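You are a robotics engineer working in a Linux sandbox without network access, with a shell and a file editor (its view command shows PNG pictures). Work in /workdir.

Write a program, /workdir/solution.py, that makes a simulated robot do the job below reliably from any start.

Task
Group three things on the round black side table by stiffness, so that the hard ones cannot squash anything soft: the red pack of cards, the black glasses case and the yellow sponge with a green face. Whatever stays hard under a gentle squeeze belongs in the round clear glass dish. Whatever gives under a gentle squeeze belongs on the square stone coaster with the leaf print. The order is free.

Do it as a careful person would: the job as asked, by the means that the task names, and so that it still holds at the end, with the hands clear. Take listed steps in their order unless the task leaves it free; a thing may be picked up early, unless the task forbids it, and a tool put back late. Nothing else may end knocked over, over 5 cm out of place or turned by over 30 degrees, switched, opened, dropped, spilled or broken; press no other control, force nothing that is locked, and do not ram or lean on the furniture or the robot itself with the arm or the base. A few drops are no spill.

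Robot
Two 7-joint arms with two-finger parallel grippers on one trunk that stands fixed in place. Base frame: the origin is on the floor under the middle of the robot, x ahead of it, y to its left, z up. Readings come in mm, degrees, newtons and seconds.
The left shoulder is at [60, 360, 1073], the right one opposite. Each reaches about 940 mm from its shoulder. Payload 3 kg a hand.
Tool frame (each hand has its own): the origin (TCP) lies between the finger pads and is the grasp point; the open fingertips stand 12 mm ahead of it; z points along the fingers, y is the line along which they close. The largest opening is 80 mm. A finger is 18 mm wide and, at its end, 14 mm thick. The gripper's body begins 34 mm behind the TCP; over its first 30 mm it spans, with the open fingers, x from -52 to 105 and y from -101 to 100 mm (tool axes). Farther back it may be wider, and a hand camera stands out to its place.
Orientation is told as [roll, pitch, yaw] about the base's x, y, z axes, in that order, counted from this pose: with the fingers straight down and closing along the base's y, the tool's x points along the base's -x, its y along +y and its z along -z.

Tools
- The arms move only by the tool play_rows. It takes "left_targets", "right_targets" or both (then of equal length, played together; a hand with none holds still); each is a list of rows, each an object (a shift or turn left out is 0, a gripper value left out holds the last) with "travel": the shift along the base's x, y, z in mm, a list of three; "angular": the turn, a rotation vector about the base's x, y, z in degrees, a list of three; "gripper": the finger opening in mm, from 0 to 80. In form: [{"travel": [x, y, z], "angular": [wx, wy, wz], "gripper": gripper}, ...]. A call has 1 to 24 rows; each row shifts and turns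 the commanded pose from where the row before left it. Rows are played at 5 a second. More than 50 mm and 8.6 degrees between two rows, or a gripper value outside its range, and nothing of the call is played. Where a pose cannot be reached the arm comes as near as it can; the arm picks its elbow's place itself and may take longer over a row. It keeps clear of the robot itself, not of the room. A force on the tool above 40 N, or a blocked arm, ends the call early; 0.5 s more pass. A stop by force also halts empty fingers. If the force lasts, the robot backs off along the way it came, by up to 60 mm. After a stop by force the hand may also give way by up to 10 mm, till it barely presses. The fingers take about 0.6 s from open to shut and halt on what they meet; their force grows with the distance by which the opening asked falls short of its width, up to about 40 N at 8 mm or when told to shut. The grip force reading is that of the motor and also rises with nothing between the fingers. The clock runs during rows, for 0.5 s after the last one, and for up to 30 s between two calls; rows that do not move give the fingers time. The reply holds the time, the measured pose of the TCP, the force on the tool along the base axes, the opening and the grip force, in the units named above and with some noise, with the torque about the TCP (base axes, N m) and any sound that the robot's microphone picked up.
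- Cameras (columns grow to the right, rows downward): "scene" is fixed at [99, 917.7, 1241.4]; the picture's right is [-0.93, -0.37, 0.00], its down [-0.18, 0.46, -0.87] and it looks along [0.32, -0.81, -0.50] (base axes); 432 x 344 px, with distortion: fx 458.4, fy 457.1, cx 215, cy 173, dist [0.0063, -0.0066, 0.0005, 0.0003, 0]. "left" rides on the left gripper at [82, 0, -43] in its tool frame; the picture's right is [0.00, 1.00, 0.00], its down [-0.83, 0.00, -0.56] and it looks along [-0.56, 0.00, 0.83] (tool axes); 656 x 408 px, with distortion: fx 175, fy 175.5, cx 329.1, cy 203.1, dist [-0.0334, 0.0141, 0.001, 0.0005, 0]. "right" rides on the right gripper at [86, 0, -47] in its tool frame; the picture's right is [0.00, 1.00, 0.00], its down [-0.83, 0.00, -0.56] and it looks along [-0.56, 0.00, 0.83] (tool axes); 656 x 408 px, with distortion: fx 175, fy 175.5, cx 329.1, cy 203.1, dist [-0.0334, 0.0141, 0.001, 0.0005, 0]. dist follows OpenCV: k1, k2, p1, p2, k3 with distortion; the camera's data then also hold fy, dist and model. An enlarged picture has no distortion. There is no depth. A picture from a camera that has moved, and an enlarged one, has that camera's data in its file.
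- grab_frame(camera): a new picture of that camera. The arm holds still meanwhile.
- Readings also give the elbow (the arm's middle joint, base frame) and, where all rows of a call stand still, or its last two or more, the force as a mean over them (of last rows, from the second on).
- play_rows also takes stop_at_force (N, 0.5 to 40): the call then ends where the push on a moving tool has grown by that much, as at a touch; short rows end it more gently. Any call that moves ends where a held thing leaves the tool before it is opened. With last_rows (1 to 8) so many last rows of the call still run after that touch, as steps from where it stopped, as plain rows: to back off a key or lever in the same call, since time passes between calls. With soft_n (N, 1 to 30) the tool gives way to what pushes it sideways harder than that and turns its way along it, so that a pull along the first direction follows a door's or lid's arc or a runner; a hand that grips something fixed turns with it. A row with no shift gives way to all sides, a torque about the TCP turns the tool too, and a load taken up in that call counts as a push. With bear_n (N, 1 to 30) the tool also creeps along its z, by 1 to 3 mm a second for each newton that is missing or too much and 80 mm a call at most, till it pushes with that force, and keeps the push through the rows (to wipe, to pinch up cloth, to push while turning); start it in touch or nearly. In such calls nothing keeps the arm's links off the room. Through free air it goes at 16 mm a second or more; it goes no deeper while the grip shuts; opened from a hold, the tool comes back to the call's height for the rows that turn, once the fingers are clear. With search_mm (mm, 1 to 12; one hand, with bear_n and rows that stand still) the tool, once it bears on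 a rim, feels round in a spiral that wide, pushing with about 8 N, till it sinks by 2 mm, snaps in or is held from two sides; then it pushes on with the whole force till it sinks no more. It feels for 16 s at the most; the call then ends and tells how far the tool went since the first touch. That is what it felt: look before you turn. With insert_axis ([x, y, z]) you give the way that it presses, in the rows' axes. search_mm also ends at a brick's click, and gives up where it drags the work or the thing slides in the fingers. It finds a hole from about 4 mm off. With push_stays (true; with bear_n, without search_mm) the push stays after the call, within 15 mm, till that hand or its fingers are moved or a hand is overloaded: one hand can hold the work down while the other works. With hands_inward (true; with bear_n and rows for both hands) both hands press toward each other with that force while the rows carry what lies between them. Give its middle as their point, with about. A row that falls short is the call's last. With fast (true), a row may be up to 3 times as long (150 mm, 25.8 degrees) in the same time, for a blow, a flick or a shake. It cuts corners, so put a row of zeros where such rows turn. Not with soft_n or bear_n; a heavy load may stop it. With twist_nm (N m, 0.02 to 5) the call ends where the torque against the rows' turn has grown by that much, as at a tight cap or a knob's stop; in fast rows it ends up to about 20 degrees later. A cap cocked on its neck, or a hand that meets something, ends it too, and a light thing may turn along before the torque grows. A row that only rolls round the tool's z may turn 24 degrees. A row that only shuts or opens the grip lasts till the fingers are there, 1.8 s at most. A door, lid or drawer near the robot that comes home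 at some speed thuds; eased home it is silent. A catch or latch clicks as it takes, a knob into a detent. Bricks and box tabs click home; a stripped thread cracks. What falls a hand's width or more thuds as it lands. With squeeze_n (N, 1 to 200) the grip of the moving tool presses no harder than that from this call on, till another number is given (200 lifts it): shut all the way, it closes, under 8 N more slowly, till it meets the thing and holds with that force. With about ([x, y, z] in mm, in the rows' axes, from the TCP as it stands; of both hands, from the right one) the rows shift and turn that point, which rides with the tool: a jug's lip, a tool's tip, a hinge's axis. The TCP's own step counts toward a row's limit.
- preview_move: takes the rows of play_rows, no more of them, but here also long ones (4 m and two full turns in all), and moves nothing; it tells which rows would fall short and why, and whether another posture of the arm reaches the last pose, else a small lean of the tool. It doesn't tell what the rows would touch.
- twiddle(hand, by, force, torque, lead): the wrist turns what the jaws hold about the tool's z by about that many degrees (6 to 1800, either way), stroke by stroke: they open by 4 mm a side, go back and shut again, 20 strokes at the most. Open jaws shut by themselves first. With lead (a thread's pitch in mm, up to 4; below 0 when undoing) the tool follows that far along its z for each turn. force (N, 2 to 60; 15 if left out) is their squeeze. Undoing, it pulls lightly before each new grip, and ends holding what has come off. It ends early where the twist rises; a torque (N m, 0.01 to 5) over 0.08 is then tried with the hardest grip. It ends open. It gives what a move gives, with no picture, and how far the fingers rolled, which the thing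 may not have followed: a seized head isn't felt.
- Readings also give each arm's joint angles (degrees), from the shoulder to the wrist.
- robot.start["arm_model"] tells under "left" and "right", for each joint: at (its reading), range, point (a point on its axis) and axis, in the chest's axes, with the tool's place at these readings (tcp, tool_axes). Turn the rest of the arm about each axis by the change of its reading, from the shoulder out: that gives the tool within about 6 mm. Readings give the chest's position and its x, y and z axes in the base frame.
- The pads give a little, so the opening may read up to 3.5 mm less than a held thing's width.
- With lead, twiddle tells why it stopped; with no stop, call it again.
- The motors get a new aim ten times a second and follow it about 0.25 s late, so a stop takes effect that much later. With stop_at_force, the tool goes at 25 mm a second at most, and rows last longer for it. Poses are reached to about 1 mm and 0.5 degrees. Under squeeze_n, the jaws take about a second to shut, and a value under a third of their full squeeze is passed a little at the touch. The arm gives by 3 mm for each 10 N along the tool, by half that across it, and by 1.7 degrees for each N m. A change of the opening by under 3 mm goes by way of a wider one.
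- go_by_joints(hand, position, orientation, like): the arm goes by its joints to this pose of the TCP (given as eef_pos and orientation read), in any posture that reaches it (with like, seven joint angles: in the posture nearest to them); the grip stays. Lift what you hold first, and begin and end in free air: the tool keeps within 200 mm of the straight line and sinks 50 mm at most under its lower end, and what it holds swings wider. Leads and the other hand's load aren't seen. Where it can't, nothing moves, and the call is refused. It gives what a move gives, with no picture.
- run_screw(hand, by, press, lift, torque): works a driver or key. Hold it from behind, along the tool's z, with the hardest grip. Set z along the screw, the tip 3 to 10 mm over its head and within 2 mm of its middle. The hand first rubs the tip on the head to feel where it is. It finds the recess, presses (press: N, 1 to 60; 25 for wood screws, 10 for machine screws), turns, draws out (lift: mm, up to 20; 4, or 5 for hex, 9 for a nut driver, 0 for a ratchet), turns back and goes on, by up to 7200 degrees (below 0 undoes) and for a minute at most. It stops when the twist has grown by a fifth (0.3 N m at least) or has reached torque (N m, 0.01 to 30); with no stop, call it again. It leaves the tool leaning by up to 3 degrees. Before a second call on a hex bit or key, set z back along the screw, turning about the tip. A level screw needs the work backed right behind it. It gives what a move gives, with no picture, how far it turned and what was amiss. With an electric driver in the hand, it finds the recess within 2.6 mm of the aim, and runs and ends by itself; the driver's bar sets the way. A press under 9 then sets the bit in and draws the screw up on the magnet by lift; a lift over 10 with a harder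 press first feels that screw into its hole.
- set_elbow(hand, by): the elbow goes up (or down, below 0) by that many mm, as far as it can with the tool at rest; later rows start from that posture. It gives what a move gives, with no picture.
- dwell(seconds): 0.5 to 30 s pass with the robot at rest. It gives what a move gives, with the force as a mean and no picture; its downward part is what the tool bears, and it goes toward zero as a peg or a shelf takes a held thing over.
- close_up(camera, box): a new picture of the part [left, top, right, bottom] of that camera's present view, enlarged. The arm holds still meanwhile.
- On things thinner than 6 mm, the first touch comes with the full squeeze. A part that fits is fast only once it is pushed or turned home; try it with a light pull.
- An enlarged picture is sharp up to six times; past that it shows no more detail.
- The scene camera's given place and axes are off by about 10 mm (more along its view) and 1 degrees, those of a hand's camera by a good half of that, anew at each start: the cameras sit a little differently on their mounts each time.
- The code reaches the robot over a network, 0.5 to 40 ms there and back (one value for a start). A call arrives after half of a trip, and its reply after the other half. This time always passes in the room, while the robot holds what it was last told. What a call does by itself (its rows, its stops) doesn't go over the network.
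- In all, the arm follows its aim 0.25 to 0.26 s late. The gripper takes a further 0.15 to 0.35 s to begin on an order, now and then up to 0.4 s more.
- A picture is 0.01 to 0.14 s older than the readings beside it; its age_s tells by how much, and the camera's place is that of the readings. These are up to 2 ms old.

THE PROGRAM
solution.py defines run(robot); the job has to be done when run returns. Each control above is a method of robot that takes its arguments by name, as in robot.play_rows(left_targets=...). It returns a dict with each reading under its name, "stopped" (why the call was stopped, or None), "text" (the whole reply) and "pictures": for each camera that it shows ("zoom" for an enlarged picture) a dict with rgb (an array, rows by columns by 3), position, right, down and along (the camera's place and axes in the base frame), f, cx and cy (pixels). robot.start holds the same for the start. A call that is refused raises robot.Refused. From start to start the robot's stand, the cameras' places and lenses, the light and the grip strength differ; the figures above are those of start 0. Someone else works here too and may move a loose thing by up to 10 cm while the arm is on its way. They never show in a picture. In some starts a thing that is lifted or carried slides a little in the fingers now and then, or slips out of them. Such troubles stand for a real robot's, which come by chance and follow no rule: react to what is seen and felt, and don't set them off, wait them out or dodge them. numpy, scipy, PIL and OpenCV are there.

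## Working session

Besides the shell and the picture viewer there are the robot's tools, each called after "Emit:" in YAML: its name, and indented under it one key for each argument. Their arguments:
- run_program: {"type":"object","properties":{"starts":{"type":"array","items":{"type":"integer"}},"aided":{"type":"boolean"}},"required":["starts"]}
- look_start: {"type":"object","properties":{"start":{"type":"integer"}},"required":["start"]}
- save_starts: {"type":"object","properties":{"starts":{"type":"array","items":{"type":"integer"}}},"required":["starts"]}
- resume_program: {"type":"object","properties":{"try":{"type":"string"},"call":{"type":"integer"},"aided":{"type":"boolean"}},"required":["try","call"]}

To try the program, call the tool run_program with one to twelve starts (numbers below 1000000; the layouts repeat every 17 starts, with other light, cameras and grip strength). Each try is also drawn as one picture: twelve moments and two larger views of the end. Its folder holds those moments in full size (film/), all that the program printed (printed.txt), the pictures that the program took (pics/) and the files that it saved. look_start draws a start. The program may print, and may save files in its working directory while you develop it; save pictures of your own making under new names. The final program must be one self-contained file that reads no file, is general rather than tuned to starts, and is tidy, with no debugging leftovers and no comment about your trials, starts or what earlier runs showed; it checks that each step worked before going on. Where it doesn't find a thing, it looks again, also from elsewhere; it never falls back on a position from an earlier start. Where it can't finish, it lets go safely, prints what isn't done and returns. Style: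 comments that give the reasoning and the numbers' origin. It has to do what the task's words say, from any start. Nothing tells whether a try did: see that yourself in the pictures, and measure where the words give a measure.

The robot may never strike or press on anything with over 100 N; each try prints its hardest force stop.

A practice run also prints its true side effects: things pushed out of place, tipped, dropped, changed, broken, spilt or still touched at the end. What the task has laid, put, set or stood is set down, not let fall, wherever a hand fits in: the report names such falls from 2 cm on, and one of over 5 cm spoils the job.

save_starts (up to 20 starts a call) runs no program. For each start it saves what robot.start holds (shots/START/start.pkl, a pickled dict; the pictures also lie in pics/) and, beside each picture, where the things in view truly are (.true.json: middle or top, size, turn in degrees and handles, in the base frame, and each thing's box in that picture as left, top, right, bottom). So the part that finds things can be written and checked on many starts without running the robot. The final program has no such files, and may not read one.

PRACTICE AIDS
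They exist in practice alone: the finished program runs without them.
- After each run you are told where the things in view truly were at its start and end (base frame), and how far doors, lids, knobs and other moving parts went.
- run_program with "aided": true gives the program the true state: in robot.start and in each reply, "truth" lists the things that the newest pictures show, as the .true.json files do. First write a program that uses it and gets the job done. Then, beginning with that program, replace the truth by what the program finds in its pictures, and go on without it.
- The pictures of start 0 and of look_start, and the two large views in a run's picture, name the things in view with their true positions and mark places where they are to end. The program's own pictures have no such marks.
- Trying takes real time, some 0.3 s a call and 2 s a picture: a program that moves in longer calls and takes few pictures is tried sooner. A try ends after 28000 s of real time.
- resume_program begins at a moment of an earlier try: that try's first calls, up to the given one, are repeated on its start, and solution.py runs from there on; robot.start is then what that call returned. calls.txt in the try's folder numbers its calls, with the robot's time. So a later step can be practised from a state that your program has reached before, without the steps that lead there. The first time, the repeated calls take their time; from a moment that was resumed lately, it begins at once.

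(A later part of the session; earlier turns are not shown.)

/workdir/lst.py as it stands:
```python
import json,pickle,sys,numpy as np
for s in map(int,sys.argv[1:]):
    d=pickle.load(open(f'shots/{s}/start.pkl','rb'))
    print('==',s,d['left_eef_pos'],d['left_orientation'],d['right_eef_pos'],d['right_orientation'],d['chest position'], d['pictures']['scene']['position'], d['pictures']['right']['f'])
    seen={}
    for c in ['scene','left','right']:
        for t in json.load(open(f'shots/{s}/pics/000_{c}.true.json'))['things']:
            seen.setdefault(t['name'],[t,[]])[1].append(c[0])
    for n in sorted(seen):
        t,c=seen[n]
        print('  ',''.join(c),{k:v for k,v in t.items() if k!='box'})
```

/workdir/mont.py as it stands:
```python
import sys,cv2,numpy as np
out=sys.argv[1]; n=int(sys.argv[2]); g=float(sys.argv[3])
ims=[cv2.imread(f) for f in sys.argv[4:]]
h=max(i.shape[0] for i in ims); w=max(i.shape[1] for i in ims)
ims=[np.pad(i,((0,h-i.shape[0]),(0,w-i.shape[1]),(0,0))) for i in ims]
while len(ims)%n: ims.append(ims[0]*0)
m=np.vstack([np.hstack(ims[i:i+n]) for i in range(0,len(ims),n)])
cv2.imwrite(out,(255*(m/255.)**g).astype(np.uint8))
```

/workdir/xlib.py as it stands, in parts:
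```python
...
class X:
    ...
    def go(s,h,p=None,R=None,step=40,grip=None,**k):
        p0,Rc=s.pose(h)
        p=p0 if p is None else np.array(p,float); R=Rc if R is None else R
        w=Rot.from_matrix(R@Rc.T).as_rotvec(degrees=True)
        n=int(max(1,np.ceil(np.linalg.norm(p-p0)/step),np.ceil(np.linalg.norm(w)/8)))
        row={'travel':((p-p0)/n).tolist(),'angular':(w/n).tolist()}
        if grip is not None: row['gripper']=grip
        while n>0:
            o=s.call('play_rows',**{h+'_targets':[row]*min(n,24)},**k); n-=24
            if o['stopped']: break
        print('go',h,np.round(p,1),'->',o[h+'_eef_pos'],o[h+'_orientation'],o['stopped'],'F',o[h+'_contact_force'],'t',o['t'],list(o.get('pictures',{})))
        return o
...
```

View /workdir/v/a.png

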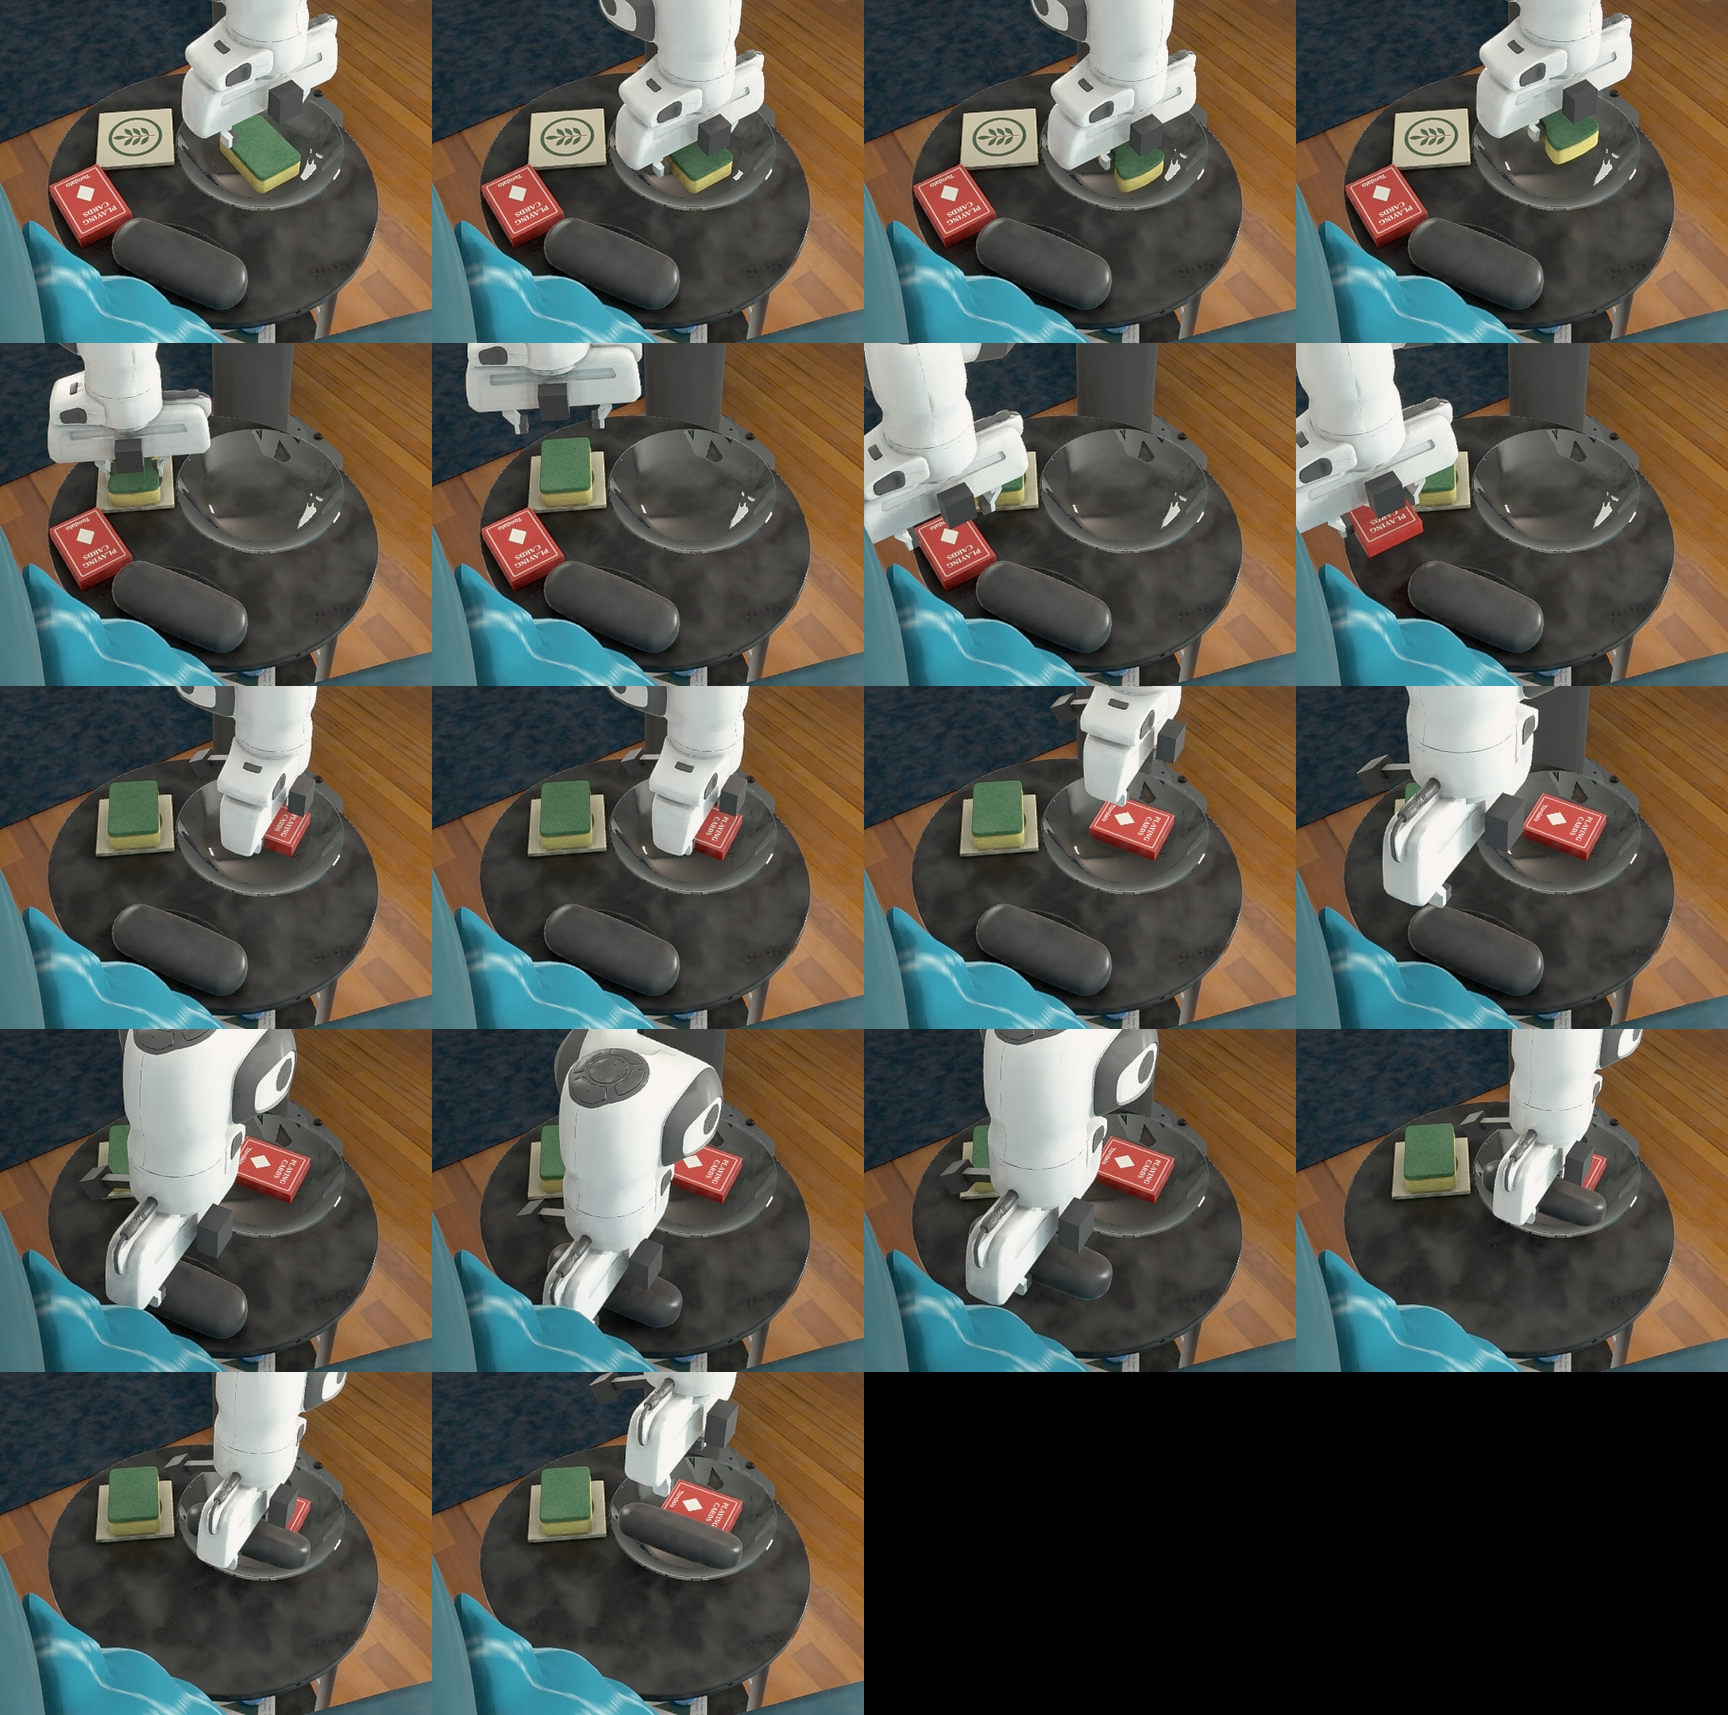

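```bash
cd /workdir
cat > aided1.py <<'E'
import numpy as np, pickle, time
from scipy.spatial.transform import Rotation as Rot
R0=np.diag([-1.,1,-1])
def ori(yaw,pitch=0,roll=0):
    return Rot.from_euler('z',yaw,degrees=True).as_matrix()@Rot.from_euler('yx',[pitch,roll],degrees=True).as_matrix()@R0
def unit(a): return np.array([np.cos(np.radians(a)),np.sin(np.radians(a)),0])
class X:
    def __init__(s,robot):
        s.r=robot; s.last=robot.start; s.log=[]; s.T={}; s.note(robot.start,'start')
        s.cmd={h:s.pose(h) for h in ('left','right')}
    def note(s,o,tag):
        for t in o.get('truth',[]):
            old=s.T.get(t['name'])
            if old is not None and np.linalg.norm(np.subtract(old['centre'],t['centre']))>2.5:
                print('     truth',tag,t['name'],old['centre'],'->',t['centre'],t.get('yaw'),t.get('tilt'))
            if old is None or np.linalg.norm(np.subtract(old['centre'],t['centre']))>0: s.T[t['name']]=t
    def pose(s,h):
        return np.array(s.last[h+'_eef_pos']), Rot.from_euler('xyz',s.last[h+'_orientation'],degrees=True).as_matrix()@R0
    def call(s,name,tag='',**k):
        o=getattr(s.r,name)(**k)
        s.log.append((name,tag,k,o))
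        if 'left_eef_pos' in o: s.last=o
        s.note(o,name)
        return o
    def go(s,h,p=None,R=None,step=40,grip=None,**k):
        p0,Rc=s.cmd[h]
        p=p0 if p is None else np.array(p,float); R=Rc if R is None else R
        w=Rot.from_matrix(R@Rc.T).as_rotvec(degrees=True)
        n=int(max(1,np.ceil(np.linalg.norm(p-p0)/step),np.ceil(np.linalg.norm(w)/8)))
        row={'travel':((p-p0)/n).tolist(),'angular':(w/n).tolist()}
        if grip is not None: row['gripper']=grip
        while n>0:
            o=s.call('play_rows',**{h+'_targets':[row]*min(n,24)},**k); n-=24
            if o['stopped']: break
        s.cmd[h]=s.pose(h) if o['stopped'] else (p,R)
        print('go',h[0],np.round(p),'err',np.round(o[h+'_eef_pos']-p,1),'gap',o[h+'_finger_gap'],'t',o['t'],o['stopped'] or '')
        return o
    def grip(s,h,g,n=2,**k):
        o=s.call('play_rows',**{h+'_targets':[{'gripper':g}]+[{}]*n},**k)
        print('  grip',g,k,'gap',o[h+'_finger_gap'],'gf',o[h+'_grasp_force'],o['t'],o['stopped'] or '')
        return o[h+'_finger_gap']
    def look(s,h,tag,pts=None):
        if pts is None: return s.call('grab_frame',tag,camera=h)
        p,R=s.pose(h); c=p+R@[85.5,0,-47.6]
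        A=np.array([[0,1,0],[-.827,0,-.562],[-.562,0,.827]])@R.T
        q=(pts-c)@A.T; uv=175*q[:,:2]/np.maximum(q[:,2:],1)+[329,203]
        b=np.clip(np.r_[uv.min(0),uv.max(0)],0,[656,408,656,408])
        return s.call('close_up',tag,camera=h,box=[int(v) for v in b])
    def thing(s,n):
        t=s.T[n]; c=np.array(t['centre'])
        if n=='sponge':
            k=np.array(t['corners']); a=k[1]-k[0]; b=k[2]-k[1]; a=a if np.linalg.norm(a[:2])>np.linalg.norm(b[:2]) else b
            y=np.degrees(np.arctan2(a[1],a[0]))
        else: y=t['yaw']+(90 if t['size'][1]>t['size'][0]+5 else 0)
        return c,y
def ring(c,r): return np.array([c+r*unit(a) for a in range(0,360,20)])
PARK={'left':[430,380,850],'right':[430,-330,850]}
def run(robot):
    x=X(robot)
    try: job(x)
    finally: pickle.dump((robot.start,x.log),open('log.pkl','wb'))
def job(x):
    tc=x.thing('glass dish')[0]+[29,-58,-22]
    def view(h,yaw,pit,off,tag,hgt=330):
        R=ori(yaw,pit); x.go(h,tc+off+[0,0,hgt]-R@[85.5,0,-47.6],R,grip=80); x.look(h,tag,ring(tc,215))
    x.go('right',PARK['right'])
    for yaw,pit,off in [(-70,25,[0,90,0]),(0,10,[-100,0,0]),(70,25,[0,-60,0])]: view('left',yaw,pit,off,'survey')
    x.go('left',PARK['left'],ori(0))
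    for yaw,pit,off in [(-60,25,[0,60,0]),(10,10,[-100,0,0]),(80,25,[0,-90,0])]: view('right',yaw,pit,off,'survey')
    for n,h,dz in [('sponge','right',4),('pack of cards','right',5),('glasses case','left',6)]:
        if h=='left':
            x.go('right',PARK['right'],ori(0)); x.go('left',tc+[0,0,250],ori(40))
        for attempt in range(4):
            for hov in (130,55,55):
                c,y=x.thing(n); mid=60 if h=='right' else 5
                y=(y-mid+90)%180-90+mid
                R=ori(y,0,-5 if h=='left' and y>0 else 0)
                x.go(h,c+[0,0,hov],R,grip=80); x.look(h,f'hover{hov} '+n,ring(c,140 if hov>100 else 100))
                if hov<100 and np.linalg.norm(x.thing(n)[0]-c)<3: break
            o=x.go(h,c+[0,0,dz],stop_at_force=4)
            if o['stopped']:
                x.go(h,c+[0,0,100]); continue
            g0=x.grip(h,0,5,squeeze_n=2); g1=x.grip(h,0,5,squeeze_n=8)
            soft=g0-g1>4
            if not soft: g1=x.grip(h,0,3,squeeze_n=25)
            x.look(h,'gripped '+n)
            up=np.r_[c[:2],625]
            o=x.go(h,up,step=20); x.look(h,'lifted '+n)
            def held(): return x.last[h+'_finger_gap']>g1-10
            if held():
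                d,dy=x.thing('stone coaster' if soft else 'glass dish')
                if soft: p=d; R=ori((dy-y+45)%90-45+y); 
                elif h=='right': p=d-38*unit(-15); R=ori(75,0,12)
                else: p=d+29*unit(-15); R=ori(75)
                o=x.go(h,np.r_[p[:2],630],R,step=20); x.look(h,'over '+n)
            if held():
                o=x.go(h,np.r_[p[:2],550],step=4,stop_at_force=2); x.look(h,'down '+n)
                x.grip(h,min(80,g0+8)); x.go(h,np.r_[p[:2],640],step=20)
            else: x.go(h,x.cmd[h][0]+[0,0,40])
            view(h,30,20,[-30,0,0],'after '+n,290)
            x.call('grab_frame','scene',camera='scene')
            d,dy=x.thing('stone coaster' if soft else 'glass dish')
            e=x.thing(n)[0]-d; print('RESULT',n,e,x.T[n].get('tilt'))
            if np.linalg.norm(e[:2])<(15 if soft else 52): break
E
cp aided1.py solution.py
```

```text
(no output)
```

Emit:
run_program:
  starts: [0,1,3,5,6,7]
  aided: true

```text
start 0: the program ran to its end; ended at 98 s after 75 calls; force stops 0; side effects: none; picture: runs/005_start0/film.png
truly, at the start (base frame, mm): sponge middle [473.0, 94.0, 557.0]; stone coaster middle [465.0, -76.0, 540.0], turned -163.0 degrees; pack of cards middle [583.0, -95.0, 544.0], turned -45.0 degrees; glass dish middle [473.0, 94.0, 557.0], turned -160.0 degrees; glasses case middle [647.0, 32.0, 555.0], turned -105.0 degrees
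truly, at the end (base frame, mm): sponge middle [465.0, -77.0, 561.0]; stone coaster middle [465.0, -76.0, 540.0], turned -163.0 degrees; pack of cards middle [448.0, 101.0, 554.0], turned -18.0 degrees; glass dish middle [473.0, 94.0, 557.0], turned -160.0 degrees; glasses case middle [506.0, 84.0, 574.0], turned -107.0 degrees; right side table middle [501.0, 36.0, 267.0], turned -135.0 degrees
ay_rows pack of cards [583.0, -95.0, 544.0] -> [583.0, -94.0, 620.0] -45.0 0
go r [583. -95. 625.] err [-1.  -0.3  0.7] gap 65.7 t 56.2 
     truth play_rows pack of cards [583.0, -94.0, 621.0] -> [434.0, 106.0, 626.0] -15.0 12
go r [436. 104. 630.] err [-1.1  0.4  1.1] gap 65.7 t 59.5 
     truth play_rows pack of cards [434.0, 105.0, 626.0] -> [435.0, 105.0, 564.0] -15.0 12
go r [436. 104. 550.] err [-0.1 -0.2 19. ] gap 65.7 t 63.6 stopped in row 17 (right hand): the force on the tool changed by as much as was asked; the commanded pose now lies on the row's line, as far along as the tool got
     truth play_rows pack of cards [435.0, 105.0, 564.0] -> [438.0, 104.0, 559.0] -15.0 14
  grip 73.7 {} gap 73.8 gf 0.3 65.1 
     truth play_rows pack of cards [438.0, 104.0, 559.0] -> [449.0, 101.0, 554.0] -18.0 6
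go r [436. 104. 640.] err [-0.6 -0.5 -0.7] gap 73.7 t 66.5 
go r [527.  68. 751.] err [-1.6  0.9 -0.6] gap 79.5 t 68.4 
RESULT pack of cards [-24.   7.  -3.] 6
go r [ 430. -330.  850.] err [-1.6  0.2 -0.5] gap 79.5 t 71.2 
go l [502.  36. 785.] err [ 0.9 -1.9  0.9] gap 80.2 t 73.6 
go l [647.  32. 685.] err [ 1.2 -2.1  1.3] gap 80.2 t 75.1 
go l [647.  32. 610.] err [ 1.4 -1.7  0.7] gap 80.2 t 76.2 
     truth play_rows glasses case [647.0, 32.0, 555.0] -> [640.0, 34.0, 560.0] -104.0 33
go l [647.  32. 561.] err [ 0.7 -1.4  0.6] gap 80.2 t 78.8 
     truth play_rows glasses case [640.0, 34.0, 560.0] -> [648.0, 31.0, 559.0] -105.0 30
  grip 0 {'squeeze_n': 2} gap 64.0 gf 2.6 83.1 
  grip 0 {'squeeze_n': 8} gap 62.7 gf 7.5 84.8 
  grip 0 {'squeeze_n': 25} gap 61.1 gf 22.1 86.2 
     truth play_rows glasses case [649.0, 31.0, 559.0] -> [649.0, 32.0, 616.0] -105.0 29
go l [647.  32. 625.] err [ 1.1 -0.5  0.5] gap 61.1 t 88.2 
     truth play_rows glasses case [649.0, 32.0, 616.0] -> [503.0, 86.0, 620.0] -105.0 26
go l [501.  86. 630.] err [ 1.5 -1.1  0.7] gap 61.0 t 90.4 
     truth play_rows glasses case [503.0, 86.0, 620.0] -> [503.0, 86.0, 580.0] -105.0 26
go l [501.  86. 550.] err [ 1.6 -1.4 40.1] gap 61.0 t 93.4 stopped in row 12 (left hand): the force on the tool changed by as much as was asked; the commanded pose now lies on the row's line, as far along as the tool got
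     truth play_rows glasses case [503.0, 86.0, 580.0] -> [506.0, 84.0, 574.0] -107.0 12
  grip 72.0 {} gap 72.0 gf 0.1 95.0 
go l [501.  86. 640.] err [ 0.1  0.9 -0.3] gap 72.0 t 96.1 
go l [527.  68. 751.] err [-1.3  0.5  0.5] gap 79.8 t 98.0 
RESULT glasses case [ 33. -10.  17.] 12

start 1: the program ran to its end; ended at 104 s after 81 calls; force stops 0; side effects: none; picture: runs/005_start1/film.png
truly, at the start (base frame, mm): sponge middle [508.0, 129.0, 557.0]; stone coaster middle [500.0, -40.0, 540.0], turned -163.0 degrees; pack of cards middle [619.0, -60.0, 544.0], turned -45.0 degrees; glass dish middle [508.0, 129.0, 557.0], turned -160.0 degrees; glasses case middle [682.0, 67.0, 555.0], turned -105.0 degrees
truly, at the end (base frame, mm): sponge middle [500.0, -41.0, 561.0]; stone coaster middle [500.0, -40.0, 540.0], turned -163.0 degrees; pack of cards middle [480.0, 136.0, 555.0], turned -16.0 degrees; glass dish middle [508.0, 129.0, 557.0], turned -160.0 degrees; glasses case middle [538.0, 122.0, 572.0], turned -105.0 degrees; right side table middle [537.0, 71.0, 267.0], turned -135.0 degrees
 play_rows pack of cards [471.0, 138.0, 628.0] -> [469.0, 139.0, 564.0] -15.0 12
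go r [471. 139. 550.] err [-0.6  1.3 18.7] gap 65.7 t 64.7 stopped in row 17 (right hand): the force on the tool changed by as much as was asked; the commanded pose now lies on the row's line, as far along as the tool got
     truth play_rows pack of cards [469.0, 139.0, 564.0] -> [472.0, 139.0, 559.0] -15.0 14
  grip 74.0 {} gap 73.8 gf 0.5 66.3 
     truth play_rows pack of cards [472.0, 139.0, 559.0] -> [480.0, 136.0, 555.0] -16.0 8
go r [471. 139. 640.] err [-0.5  0.7 -2.3] gap 73.7 t 67.6 
go r [562. 103. 751.] err [ 1.3 -1.   0.9] gap 79.9 t 69.5 
RESULT pack of cards [-28.   7.  -2.] 8
go r [ 430. -330.  850.] err [ 2.3 -0.5  0.5] gap 79.9 t 72.5 
go l [537.  71. 785.] err [2.5 1.8 1.8] gap 79.9 t 75.6 
go l [682.  67. 685.] err [ 1.6 -0.3 -1.3] gap 79.9 t 77.9 
go l [682.  67. 610.] err [2.5 0.6 1.6] gap 79.9 t 78.8 
     truth play_rows glasses case [682.0, 67.0, 555.0] -> [679.0, 69.0, 558.0] -104.0 25
go l [682.  67. 561.] err [ 2.9 -0.3  3.6] gap 79.9 t 81.7 stopped in row 2 (left hand): the force on the tool changed by as much as was asked; the commanded pose now lies on the row's line, as far along as the tool got
     truth play_rows glasses case [679.0, 69.0, 558.0] -> [687.0, 67.0, 555.0] -105.0 0
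go l [682.  67. 655.] err [ 1.5  0.8 -0.8] gap 79.9 t 82.9 
go l [687.  67. 685.] err [ 0.   2.5 -0.1] gap 79.9 t 83.7 
go l [687.  67. 610.] err [-3.7 -1.  -1.9] gap 79.9 t 84.6 
go l [687.  67. 561.] err [-2.7 -0.2  0.7] gap 79.9 t 87.1 
  grip 0 {'squeeze_n': 2} gap 72.1 gf 2.8 89.5 
  grip 0 {'squeeze_n': 8} gap 70.8 gf 7.7 91.2 
  grip 0 {'squeeze_n': 25} gap 69.2 gf 21.1 92.5 
     truth play_rows glasses case [689.0, 66.0, 555.0] -> [691.0, 67.0, 617.0] -105.0 1
go l [687.  67. 625.] err [-0.8  0.7 -1.6] gap 69.0 t 93.9 
     truth play_rows glasses case [691.0, 67.0, 617.0] -> [538.0, 119.0, 622.0] -106.0 5
go l [536. 121. 630.] err [-2.3 -1.3 -0.6] gap 69.0 t 96.2 
     truth play_rows glasses case [538.0, 119.0, 622.0] -> [539.0, 122.0, 573.0] -106.0 5
go l [536. 121. 550.] err [-0.8  1.1 30.6] gap 69.0 t 99.7 stopped in row 14 (left hand): the force on the tool changed by as much as was asked; the commanded pose now lies on the row's line, as far along as the tool got
  grip 80 {} gap 80.2 gf 0.1 101.2 
go l [536. 121. 640.] err [ 0.8  0.1 -1.5] gap 80.2 t 102.3 
go l [562. 103. 751.] err [1.9 1.  0.7] gap 80.2 t 104.3 
RESULT glasses case [30. -7. 15.] 2

start 3: the program ran to its end; ended at 100 s after 75 calls; force stops 0; side effects: none; picture: runs/005_start3/film.png
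truly, at the start (base frame, mm): sponge middle [473.0, 94.0, 557.0]; stone coaster middle [465.0, -76.0, 540.0], turned -163.0 degrees; pack of cards middle [583.0, -95.0, 544.0], turned -45.0 degrees; glass dish middle [473.0, 94.0, 557.0], turned -160.0 degrees; glasses case middle [647.0, 32.0, 555.0], turned -105.0 degrees
truly, at the end (base frame, mm): sponge middle [465.0, -79.0, 561.0]; stone coaster middle [464.0, -76.0, 540.0], turned -163.0 degrees; pack of cards middle [442.0, 101.0, 555.0], turned -16.0 degrees; glass dish middle [472.0, 94.0, 557.0], turned -160.0 degrees; glasses case middle [500.0, 84.0, 572.0], turned -106.0 degrees; right side table middle [501.0, 36.0, 267.0], turned -135.0 degrees
  0.2] gap 79.8 t 50.8 
  grip 0 {'squeeze_n': 2} gap 65.7 gf 4.6 54.2 
  grip 0 {'squeeze_n': 8} gap 65.7 gf 8.5 55.9 
  grip 0 {'squeeze_n': 25} gap 65.9 gf 24.7 57.2 
     truth play_rows pack of cards [582.0, -94.0, 544.0] -> [581.0, -92.0, 621.0] -45.0 0
go r [583. -95. 625.] err [-1.1  3.4  0.7] gap 65.9 t 58.6 
     truth play_rows pack of cards [581.0, -92.0, 621.0] -> [435.0, 104.0, 625.0] -15.0 12
go r [436. 104. 630.] err [-0.6  1.3 -0.8] gap 65.9 t 61.8 
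     truth play_rows pack of cards [435.0, 104.0, 625.0] -> [435.0, 104.0, 562.0] -15.0 12
go r [436. 104. 550.] err [ 0.1  0.4 16.7] gap 65.9 t 65.9 stopped in row 18 (right hand): the force on the tool changed by as much as was asked; the commanded pose now lies on the row's line, as far along as the tool got
     truth play_rows pack of cards [435.0, 104.0, 562.0] -> [438.0, 102.0, 557.0] -15.0 12
  grip 73.7 {} gap 73.8 gf 0.1 67.5 
     truth play_rows pack of cards [438.0, 102.0, 557.0] -> [443.0, 101.0, 555.0] -16.0 8
go r [436. 104. 640.] err [-0.4  0.2 -0.2] gap 73.7 t 68.8 
go r [527.  68. 751.] err [-2.5 -0.4  0.9] gap 79.9 t 70.8 
RESULT pack of cards [-29.   7.  -2.] 8
go r [ 430. -330.  850.] err [-0.1 -0.1 -1.7] gap 79.9 t 74.3 
go l [502.  36. 785.] err [-5.7 -3.   3. ] gap 80.0 t 76.7 
go l [647.  32. 685.] err [-5.1 -1.5  0.6] gap 80.0 t 78.2 
go l [647.  32. 610.] err [-3.3 -1.9  2.3] gap 80.0 t 79.3 
go l [647.  32. 561.] err [-5.2 -0.6  1.1] gap 80.0 t 81.8 
  grip 0 {'squeeze_n': 2} gap 71.8 gf 4.0 84.6 
  grip 0 {'squeeze_n': 8} gap 71.4 gf 6.5 86.3 
  grip 0 {'squeeze_n': 25} gap 69.1 gf 22.0 87.6 
     truth play_rows glasses case [647.0, 32.0, 555.0] -> [647.0, 29.0, 618.0] -105.0 1
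go l [647.  32. 625.] err [-5.1 -3.8  0.1] gap 69.1 t 89.2 
     truth play_rows glasses case [647.0, 29.0, 618.0] -> [500.0, 87.0, 624.0] -105.0 5
go l [500.  86. 630.] err [-4.6 -0.4  1.3] gap 68.9 t 91.5 
     truth play_rows glasses case [500.0, 87.0, 624.0] -> [500.0, 84.0, 575.0] -105.0 5
go l [500.  86. 550.] err [-4.5 -3.  32.4] gap 69.0 t 94.9 stopped in row 14 (left hand): the force on the tool changed by as much as was asked; the commanded pose now lies on the row's line, as far along as the tool got
     truth play_rows glasses case [500.0, 84.0, 575.0] -> [500.0, 84.0, 572.0] -106.0 3
  grip 79.8 {} gap 79.6 gf 0.1 96.5 
go l [500.  86. 640.] err [ 0.9 -2.1 -2.6] gap 79.6 t 97.6 
go l [527.  68. 751.] err [ 1.1  1.7 -1.1] gap 79.6 t 99.5 
RESULT glasses case [ 28. -10.  15.] 3

start 5: the program ran to its end; ended at 104 s after 81 calls; force stops 0; side effects: none; picture: runs/005_start5/film.png
truly, at the start (base frame, mm): sponge middle [544.0, 94.0, 557.0]; stone coaster middle [535.0, -76.0, 540.0], turned -163.0 degrees; pack of cards middle [654.0, -95.0, 544.0], turned -45.0 degrees; glass dish middle [544.0, 94.0, 557.0], turned -160.0 degrees; glasses case middle [718.0, 32.0, 555.0], turned -105.0 degrees
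truly, at the end (base frame, mm): sponge middle [535.0, -77.0, 561.0]; stone coaster middle [535.0, -76.0, 540.0], turned -163.0 degrees; pack of cards middle [512.0, 103.0, 556.0], turned -17.0 degrees; glass dish middle [543.0, 94.0, 557.0], turned -160.0 degrees; glasses case middle [573.0, 86.0, 570.0], turned -106.0 degrees; right side table middle [572.0, 36.0, 267.0], turned -135.0 degrees
-95. 625.] err [-2.2 -0.2 -0.6] gap 66.0 t 63.5 
     truth play_rows pack of cards [653.0, -94.0, 620.0] -> [506.0, 107.0, 627.0] -15.0 12
go r [507. 104. 630.] err [-0.8  1.   1.6] gap 66.0 t 66.7 
     truth play_rows pack of cards [506.0, 107.0, 627.0] -> [505.0, 106.0, 566.0] -15.0 12
go r [507. 104. 550.] err [-1.6  0.6 23. ] gap 66.0 t 70.5 stopped in row 16 (right hand): the force on the tool changed by as much as was asked; the commanded pose now lies on the row's line, as far along as the tool got
     truth play_rows pack of cards [505.0, 106.0, 566.0] -> [507.0, 104.0, 559.0] -16.0 15
  grip 73.9 {} gap 74.0 gf 0.2 71.8 
     truth play_rows pack of cards [507.0, 104.0, 559.0] -> [515.0, 102.0, 555.0] -17.0 8
go r [507. 104. 640.] err [-1.2  0.6 -0.5] gap 73.4 t 73.2 
go r [598.  68. 751.] err [ 0.   1.9 -0.3] gap 80.1 t 75.2 
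RESULT pack of cards [-28.   8.  -2.] 8
go r [ 430. -330.  850.] err [0.2 0.9 1.1] gap 80.1 t 78.2 
go l [573.  36. 785.] err [ 0.3 -0.9 -3.9] gap 79.7 t 80.7 
go l [718.  32. 685.] err [-1.4  0.1 -4.6] gap 79.7 t 82.3 
go l [718.  32. 610.] err [-1.4 -1.1 -2.4] gap 79.7 t 83.4 
     truth play_rows glasses case [718.0, 32.0, 555.0] -> [708.0, 34.0, 562.0] -105.0 42
go l [718.  32. 561.] err [-1.4 -1.1 -3. ] gap 79.7 t 85.9 
     truth play_rows glasses case [708.0, 34.0, 562.0] -> [718.0, 32.0, 561.0] -105.0 40
  grip 0 {'squeeze_n': 2} gap 60.7 gf 1.7 89.2 
  grip 0 {'squeeze_n': 8} gap 59.8 gf 6.8 90.9 
  grip 0 {'squeeze_n': 25} gap 58.4 gf 21.9 92.2 
     truth play_rows glasses case [718.0, 32.0, 561.0] -> [718.0, 32.0, 624.0] -105.0 40
go l [718.  32. 625.] err [-0.9 -1.6 -4.8] gap 58.4 t 93.6 
     truth play_rows glasses case [718.0, 32.0, 624.0] -> [571.0, 86.0, 629.0] -104.0 36
go l [571.  86. 630.] err [-1.2 -2.1 -4.6] gap 58.4 t 95.7 
     truth play_rows glasses case [571.0, 86.0, 629.0] -> [571.0, 86.0, 582.0] -104.0 36
go l [571.  86. 550.] err [-1.1 -1.3 27.8] gap 58.4 t 99.0 stopped in row 14 (left hand): the force on the tool changed by as much as was asked; the commanded pose now lies on the row's line, as far along as the tool got
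     truth play_rows pack of cards [515.0, 102.0, 555.0] -> [512.0, 103.0, 556.0] -17.0 10
     truth play_rows glasses case [571.0, 86.0, 582.0] -> [573.0, 86.0, 570.0] -107.0 19
  grip 68.7 {} gap 69.5 gf 0.2 100.4 
go l [571.  86. 640.] err [ 0.7 -0.1 -0.9] gap 69.4 t 101.7 
go l [598.  68. 751.] err [ 0.8  0.1 -0.4] gap 79.8 t 103.6 
RESULT glasses case [30. -8. 13.] 19

start 6: the program ran to its end; ended at 119 s after 93 calls; force stops 0; side effects: sponge was let fall 5 cm into its place; picture: runs/005_start6/film.png
truly, at the start (base frame, mm): sponge middle [473.0, 94.0, 557.0]; stone coaster middle [465.0, -76.0, 540.0], turned -163.0 degrees; pack of cards middle [583.0, -95.0, 544.0], turned -45.0 degrees; glass dish middle [473.0, 94.0, 557.0], turned -160.0 degrees; glasses case middle [647.0, 32.0, 555.0], turned -105.0 degrees
truly, at the end (base frame, mm): sponge middle [483.0, -46.0, 561.0]; stone coaster middle [465.0, -76.0, 540.0], turned -163.0 degrees; pack of cards middle [435.0, 103.0, 556.0], turned -16.0 degrees; glass dish middle [467.0, 95.0, 557.0], turned -159.0 degrees; glasses case middle [497.0, 87.0, 570.0], turned -106.0 degrees; right side table middle [501.0, 36.0, 267.0], turned -135.0 degrees
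lay_rows pack of cards [583.0, -95.0, 544.0] -> [582.0, -96.0, 621.0] -45.0 0
go r [583. -95. 625.] err [-0.8 -0.9  0.5] gap 65.8 t 76.3 
     truth play_rows pack of cards [582.0, -96.0, 621.0] -> [434.0, 105.0, 626.0] -15.0 12
go r [435. 104. 630.] err [-0.5  0.9  0.4] gap 65.8 t 79.5 
     truth play_rows pack of cards [434.0, 105.0, 626.0] -> [434.0, 103.0, 562.0] -15.0 12
go r [435. 104. 550.] err [-0.7 -1.  15.6] gap 65.8 t 83.6 stopped in row 18 (right hand): the force on the tool changed by as much as was asked; the commanded pose now lies on the row's line, as far along as the tool got
     truth play_rows pack of cards [434.0, 103.0, 562.0] -> [436.0, 103.0, 556.0] -16.0 9
     truth play_rows glass dish [471.0, 94.0, 557.0] -> [467.0, 95.0, 557.0] -159.0 0
  grip 73.9 {} gap 73.7 gf 0.3 85.2 
go r [435. 104. 640.] err [ 1.6  1.6 -0.2] gap 73.7 t 86.5 
go r [527.  68. 751.] err [ 1.2  1.4 -0. ] gap 79.9 t 88.4 
RESULT pack of cards [-29.   8.  -2.] 9
go r [ 430. -330.  850.] err [-0.7  0.1  0.6] gap 79.9 t 91.2 
go l [502.  36. 785.] err [ 0.2  2.  -0.9] gap 79.9 t 94.3 
go l [647.  32. 685.] err [-0.7  3.2  0.1] gap 79.9 t 95.9 
go l [647.  32. 610.] err [ 0.9  1.6 -0.3] gap 79.9 t 97.6 
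     truth play_rows glasses case [647.0, 32.0, 555.0] -> [639.0, 34.0, 560.0] -106.0 33
go l [647.  32. 561.] err [0.1 2.5 0.4] gap 79.9 t 100.1 
     truth play_rows glasses case [639.0, 34.0, 560.0] -> [646.0, 32.0, 560.0] -106.0 31
  grip 0 {'squeeze_n': 2} gap 63.7 gf 2.6 103.8 
  grip 0 {'squeeze_n': 8} gap 62.5 gf 7.0 105.6 
  grip 0 {'squeeze_n': 25} gap 61.5 gf 21.8 107.4 
     truth play_rows glasses case [646.0, 32.0, 560.0] -> [646.0, 33.0, 622.0] -105.0 31
go l [647.  32. 625.] err [-0.2  3.1 -0.8] gap 61.5 t 108.7 
     truth play_rows glasses case [646.0, 33.0, 622.0] -> [494.0, 87.0, 628.0] -105.0 28
go l [495.  87. 630.] err [-0.9  1.7  0.5] gap 60.9 t 111.3 
     truth play_rows glasses case [494.0, 87.0, 628.0] -> [494.0, 87.0, 579.0] -105.0 28
go l [495.  87. 550.] err [-0.3  2.2 31.3] gap 60.9 t 114.7 stopped in row 14 (left hand): the force on the tool changed by as much as was asked; the commanded pose now lies on the row's line, as far along as the tool got
     truth play_rows glasses case [494.0, 87.0, 579.0] -> [497.0, 87.0, 570.0] -106.0 19
  grip 71.7 {} gap 72.0 gf 0.1 116.2 
go l [495.  87. 640.] err [-0.6  0.4  0.2] gap 72.0 t 117.3 
go l [527.  68. 751.] err [-0.9  0.6  1.4] gap 80.0 t 119.4 
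RESULT glasses case [30. -8. 13.] 19

start 7: the program ran to its end; ended at 97 s after 75 calls; force stops 0; side effects: none; picture: runs/005_start7/film.png
truly, at the start (base frame, mm): sponge middle [508.0, 129.0, 557.0]; stone coaster middle [500.0, -40.0, 540.0], turned -163.0 degrees; pack of cards middle [619.0, -60.0, 544.0], turned -45.0 degrees; glass dish middle [508.0, 129.0, 557.0], turned -160.0 degrees; glasses case middle [682.0, 67.0, 555.0], turned -105.0 degrees
truly, at the end (base frame, mm): sponge middle [501.0, -41.0, 561.0]; stone coaster middle [500.0, -40.0, 540.0], turned -163.0 degrees; pack of cards middle [467.0, 138.0, 560.0], turned -15.0 degrees; glass dish middle [507.0, 129.0, 557.0], turned -160.0 degrees; glasses case middle [535.0, 122.0, 567.0], turned -104.0 degrees; right side table middle [537.0, 71.0, 267.0], turned -135.0 degrees
eze_n': 8} gap 65.7 gf 8.5 54.0 
  grip 0 {'squeeze_n': 25} gap 65.8 gf 22.7 55.3 
     truth play_rows pack of cards [619.0, -61.0, 544.0] -> [618.0, -60.0, 622.0] -45.0 0
go r [619. -60. 625.] err [-1.4 -1.3  1.2] gap 65.8 t 56.7 
     truth play_rows pack of cards [618.0, -60.0, 621.0] -> [469.0, 140.0, 626.0] -15.0 12
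go r [471. 139. 630.] err [-1.8 -0.7  0.7] gap 65.8 t 59.8 
     truth play_rows pack of cards [469.0, 140.0, 626.0] -> [468.0, 139.0, 566.0] -15.0 12
go r [471. 139. 550.] err [-1.3 -1.4 27.4] gap 65.6 t 63.4 stopped in row 15 (right hand): the force on the tool changed by as much as was asked; the commanded pose now lies on the row's line, as far along as the tool got
     truth play_rows pack of cards [468.0, 139.0, 566.0] -> [469.0, 139.0, 560.0] -15.0 16
  grip 73.8 {} gap 73.9 gf 0.2 65.0 
go r [471. 139. 640.] err [-0.4  1.   0.3] gap 73.5 t 66.3 
go r [562. 103. 751.] err [-2.5  1.5 -0.1] gap 79.6 t 68.4 
RESULT pack of cards [-39.  10.   3.] 16
go r [ 430. -330.  850.] err [-0.9  0.   0.6] gap 79.6 t 71.4 
go l [537.  71. 785.] err [ 2.4  1.  -2.2] gap 80.0 t 73.7 
go l [682.  67. 685.] err [ 0.6  0.4 -0.1] gap 80.0 t 75.2 
go l [682.  67. 610.] err [2.9 0.3 0.4] gap 80.0 t 76.2 
     truth play_rows glasses case [682.0, 67.0, 555.0] -> [675.0, 69.0, 560.0] -105.0 34
go l [682.  67. 561.] err [0.5 0.8 0.1] gap 80.0 t 78.7 
     truth play_rows glasses case [675.0, 69.0, 560.0] -> [682.0, 67.0, 560.0] -106.0 34
  grip 0 {'squeeze_n': 2} gap 63.0 gf 3.5 82.5 
  grip 0 {'squeeze_n': 8} gap 62.3 gf 6.7 84.2 
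  grip 0 {'squeeze_n': 25} gap 60.9 gf 22.1 85.6 
     truth play_rows glasses case [682.0, 67.0, 560.0] -> [682.0, 66.0, 625.0] -106.0 34
go l [682.  67. 625.] err [0.5 0.2 0.6] gap 60.9 t 86.9 
     truth play_rows glasses case [682.0, 66.0, 625.0] -> [538.0, 122.0, 629.0] -106.0 29
go l [536. 121. 630.] err [ 2.4  1.6 -0.8] gap 60.9 t 89.1 
     truth play_rows glasses case [538.0, 122.0, 629.0] -> [537.0, 121.0, 574.0] -106.0 29
go l [536. 121. 550.] err [ 1.3  1.  24.9] gap 60.9 t 92.7 stopped in row 15 (left hand): the force on the tool changed by as much as was asked; the commanded pose now lies on the row's line, as far along as the tool got
     truth play_rows glasses case [537.0, 121.0, 574.0] -> [535.0, 122.0, 567.0] -104.0 33
  grip 71.0 {} gap 71.0 gf 0.1 94.0 
go l [536. 121. 640.] err [-0.3 -1.2 -0.4] gap 71.0 t 95.4 
go l [562. 103. 751.] err [-0.1 -0.7  1. ] gap 79.9 t 97.3 
RESULT glasses case [28. -7. 10.] 33
```

```bash
cd /workdir; sed -n 9,48p runs/005_start6/printed.txt | cut -c1-190; cat > getp.py <<'E'
import pickle,sys,cv2,numpy as np
# getp.py out ncols gamma run:tagsubstring ...
out,n,g=sys.argv[1],int(sys.argv[2]),float(sys.argv[3]); ims=[]
for a in sys.argv[4:]:
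    r,tag=a.split(':'); st,log=pickle.load(open(f'runs/{r}/log.pkl','rb'))
    for name,t,k,o in log:
        if t and any(x in t for x in tag.split('|')):
            for p in o.get('pictures',{}).values():
                im=(255*(p['rgb'][:,:,::-1]/255.)**g).astype(np.uint8); cv2.putText(im,r[4:]+' '+t,(4,16),0,.5,(0,255,255),1); ims.append(im)
h=max(i.shape[0] for i in ims); w=max(i.shape[1] for i in ims)
ims=[np.pad(i,((0,h-i.shape[0]),(0,w-i.shape[1]),(0,0))) for i in ims]
while len(ims)%n: ims.append(ims[0]*0)
cv2.imwrite(out,np.vstack([np.hstack(ims[i:i+n]) for i in range(0,len(ims),n)]))
E
python3 getp.py v/a.png 3 0.6 "005_start3:glasses case" "005_start5:hover130 glasses|hover55 glasses"
```

```text
go r [473.  94. 687.] err [-1.1 -0.6 -0.3] gap 79.9 t 22.9 
go r [473.  94. 612.] err [-1.9 -0.8 -0.9] gap 79.9 t 23.8 
go r [473.  94. 561.] err [-0.6 -1.  -1.6] gap 79.9 t 26.4 
  grip 0 {'squeeze_n': 2} gap 59.3 gf 2.2 31.5 
  grip 0 {'squeeze_n': 8} gap 51.3 gf 4.7 33.3 
     truth play_rows sponge [473.0, 93.0, 557.0] -> [473.0, 93.0, 623.0] None None
go r [473.  94. 625.] err [-0.7 -1.1 -0.5] gap 46.8 t 34.8 
     truth play_rows sponge [473.0, 93.0, 623.0] -> [467.0, -78.0, 630.0] None None
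go r [465. -76. 630.] err [ 1.1 -1.7  1.6] gap 43.6 t 37.4 
     truth play_rows sponge [467.0, -78.0, 629.0] -> [467.0, -77.0, 561.0] None None
go r [465. -76. 550.] err [ 0.7 -1.1 12.2] gap 43.1 t 41.8 stopped in row 19 (right hand): the force on the tool changed by as much as was asked; the commanded pose now lies on the row's lin
  grip 67.3 {} gap 67.0 gf 0.2 43.3 
     truth play_rows sponge [466.0, -78.0, 561.0] -> [466.0, -78.0, 610.0] None None
go r [465. -76. 640.] err [-0.3 -0.1 -1.2] gap 67.0 t 44.6 
     truth play_rows sponge [466.0, -78.0, 610.0] -> [482.0, -49.0, 574.0] None None
go r [527.  68. 751.] err [-0.1  1.  -1.7] gap 80.0 t 46.2 
RESULT sponge [17. 27. 34.] None
go r [482. -49. 704.] err [-1.4  1.8 -1.7] gap 80.0 t 47.5 
go r [482. -49. 629.] err [-1.  -1.   0.2] gap 80.0 t 48.5 
go r [482. -49. 578.] err [-0.6 -0.7 13.7] gap 79.9 t 50.8 stopped in row 2 (right hand): the force on the tool changed by as much as was asked; the commanded pose now lies on the row's line
go r [482. -49. 674.] err [-0.2 -2.   0.3] gap 80.0 t 52.0 
go r [482. -49. 704.] err [-1.  -1.4  0.1] gap 80.0 t 52.8 
go r [482. -49. 629.] err [ 0.5 -0.2 -0.7] gap 80.0 t 53.8 
go r [482. -49. 578.] err [ 0.  -0.4 13.6] gap 80.0 t 56.2 stopped in row 2 (right hand): the force on the tool changed by as much as was asked; the commanded pose now lies on the row's line
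go r [482. -49. 674.] err [-0.6  0.5  0.8] gap 80.0 t 57.3 
go r [482. -49. 704.] err [-0.4 -0.6  0.2] gap 80.0 t 58.0 
go r [482. -49. 629.] err [-1.   0.7 -0.4] gap 80.0 t 59.0 
go r [482. -49. 578.] err [-0.6  1.1 13.8] gap 80.0 t 61.4 stopped in row 2 (right hand): the force on the tool changed by as much as was asked; the commanded pose now lies on the row's line
go r [482. -49. 674.] err [-0.3  0.8 -0.4] gap 80.0 t 62.5 
go r [583. -95. 674.] err [-0.3  1.2  1.2] gap 80.0 t 63.9 
go r [583. -95. 599.] err [-1.3  0.9  2. ] gap 80.0 t 65.0 
go r [583. -95. 549.] err [0.6 0.1 0.3] gap 80.0 t 67.5 
     truth play_rows sponge [483.0, -49.0, 572.0] -> [483.0, -46.0, 561.0] None None
  grip 0 {'squeeze_n': 2} gap 65.9 gf 2.4 71.8 
  grip 0 {'squeeze_n': 8} gap 65.9 gf 8.8 73.5 
  grip 0 {'squeeze_n': 25} gap 65.8 gf 22.1 74.8 
     truth play_rows pack of cards [583.0, -95.0, 544.0] -> [582.0, -96.0, 621.0] -45.0 0
go r [583. -95. 625.] err [-0.8 -0.9  0.5] gap 65.8 t 76.3 
     truth play_rows pack of cards [582.0, -96.0, 621.0] -> [434.0, 105.0, 626.0] -15.0 12
go r [435. 104. 630.] err [-0.5  0.9  0.4] gap 65.8 t 79.5 
```

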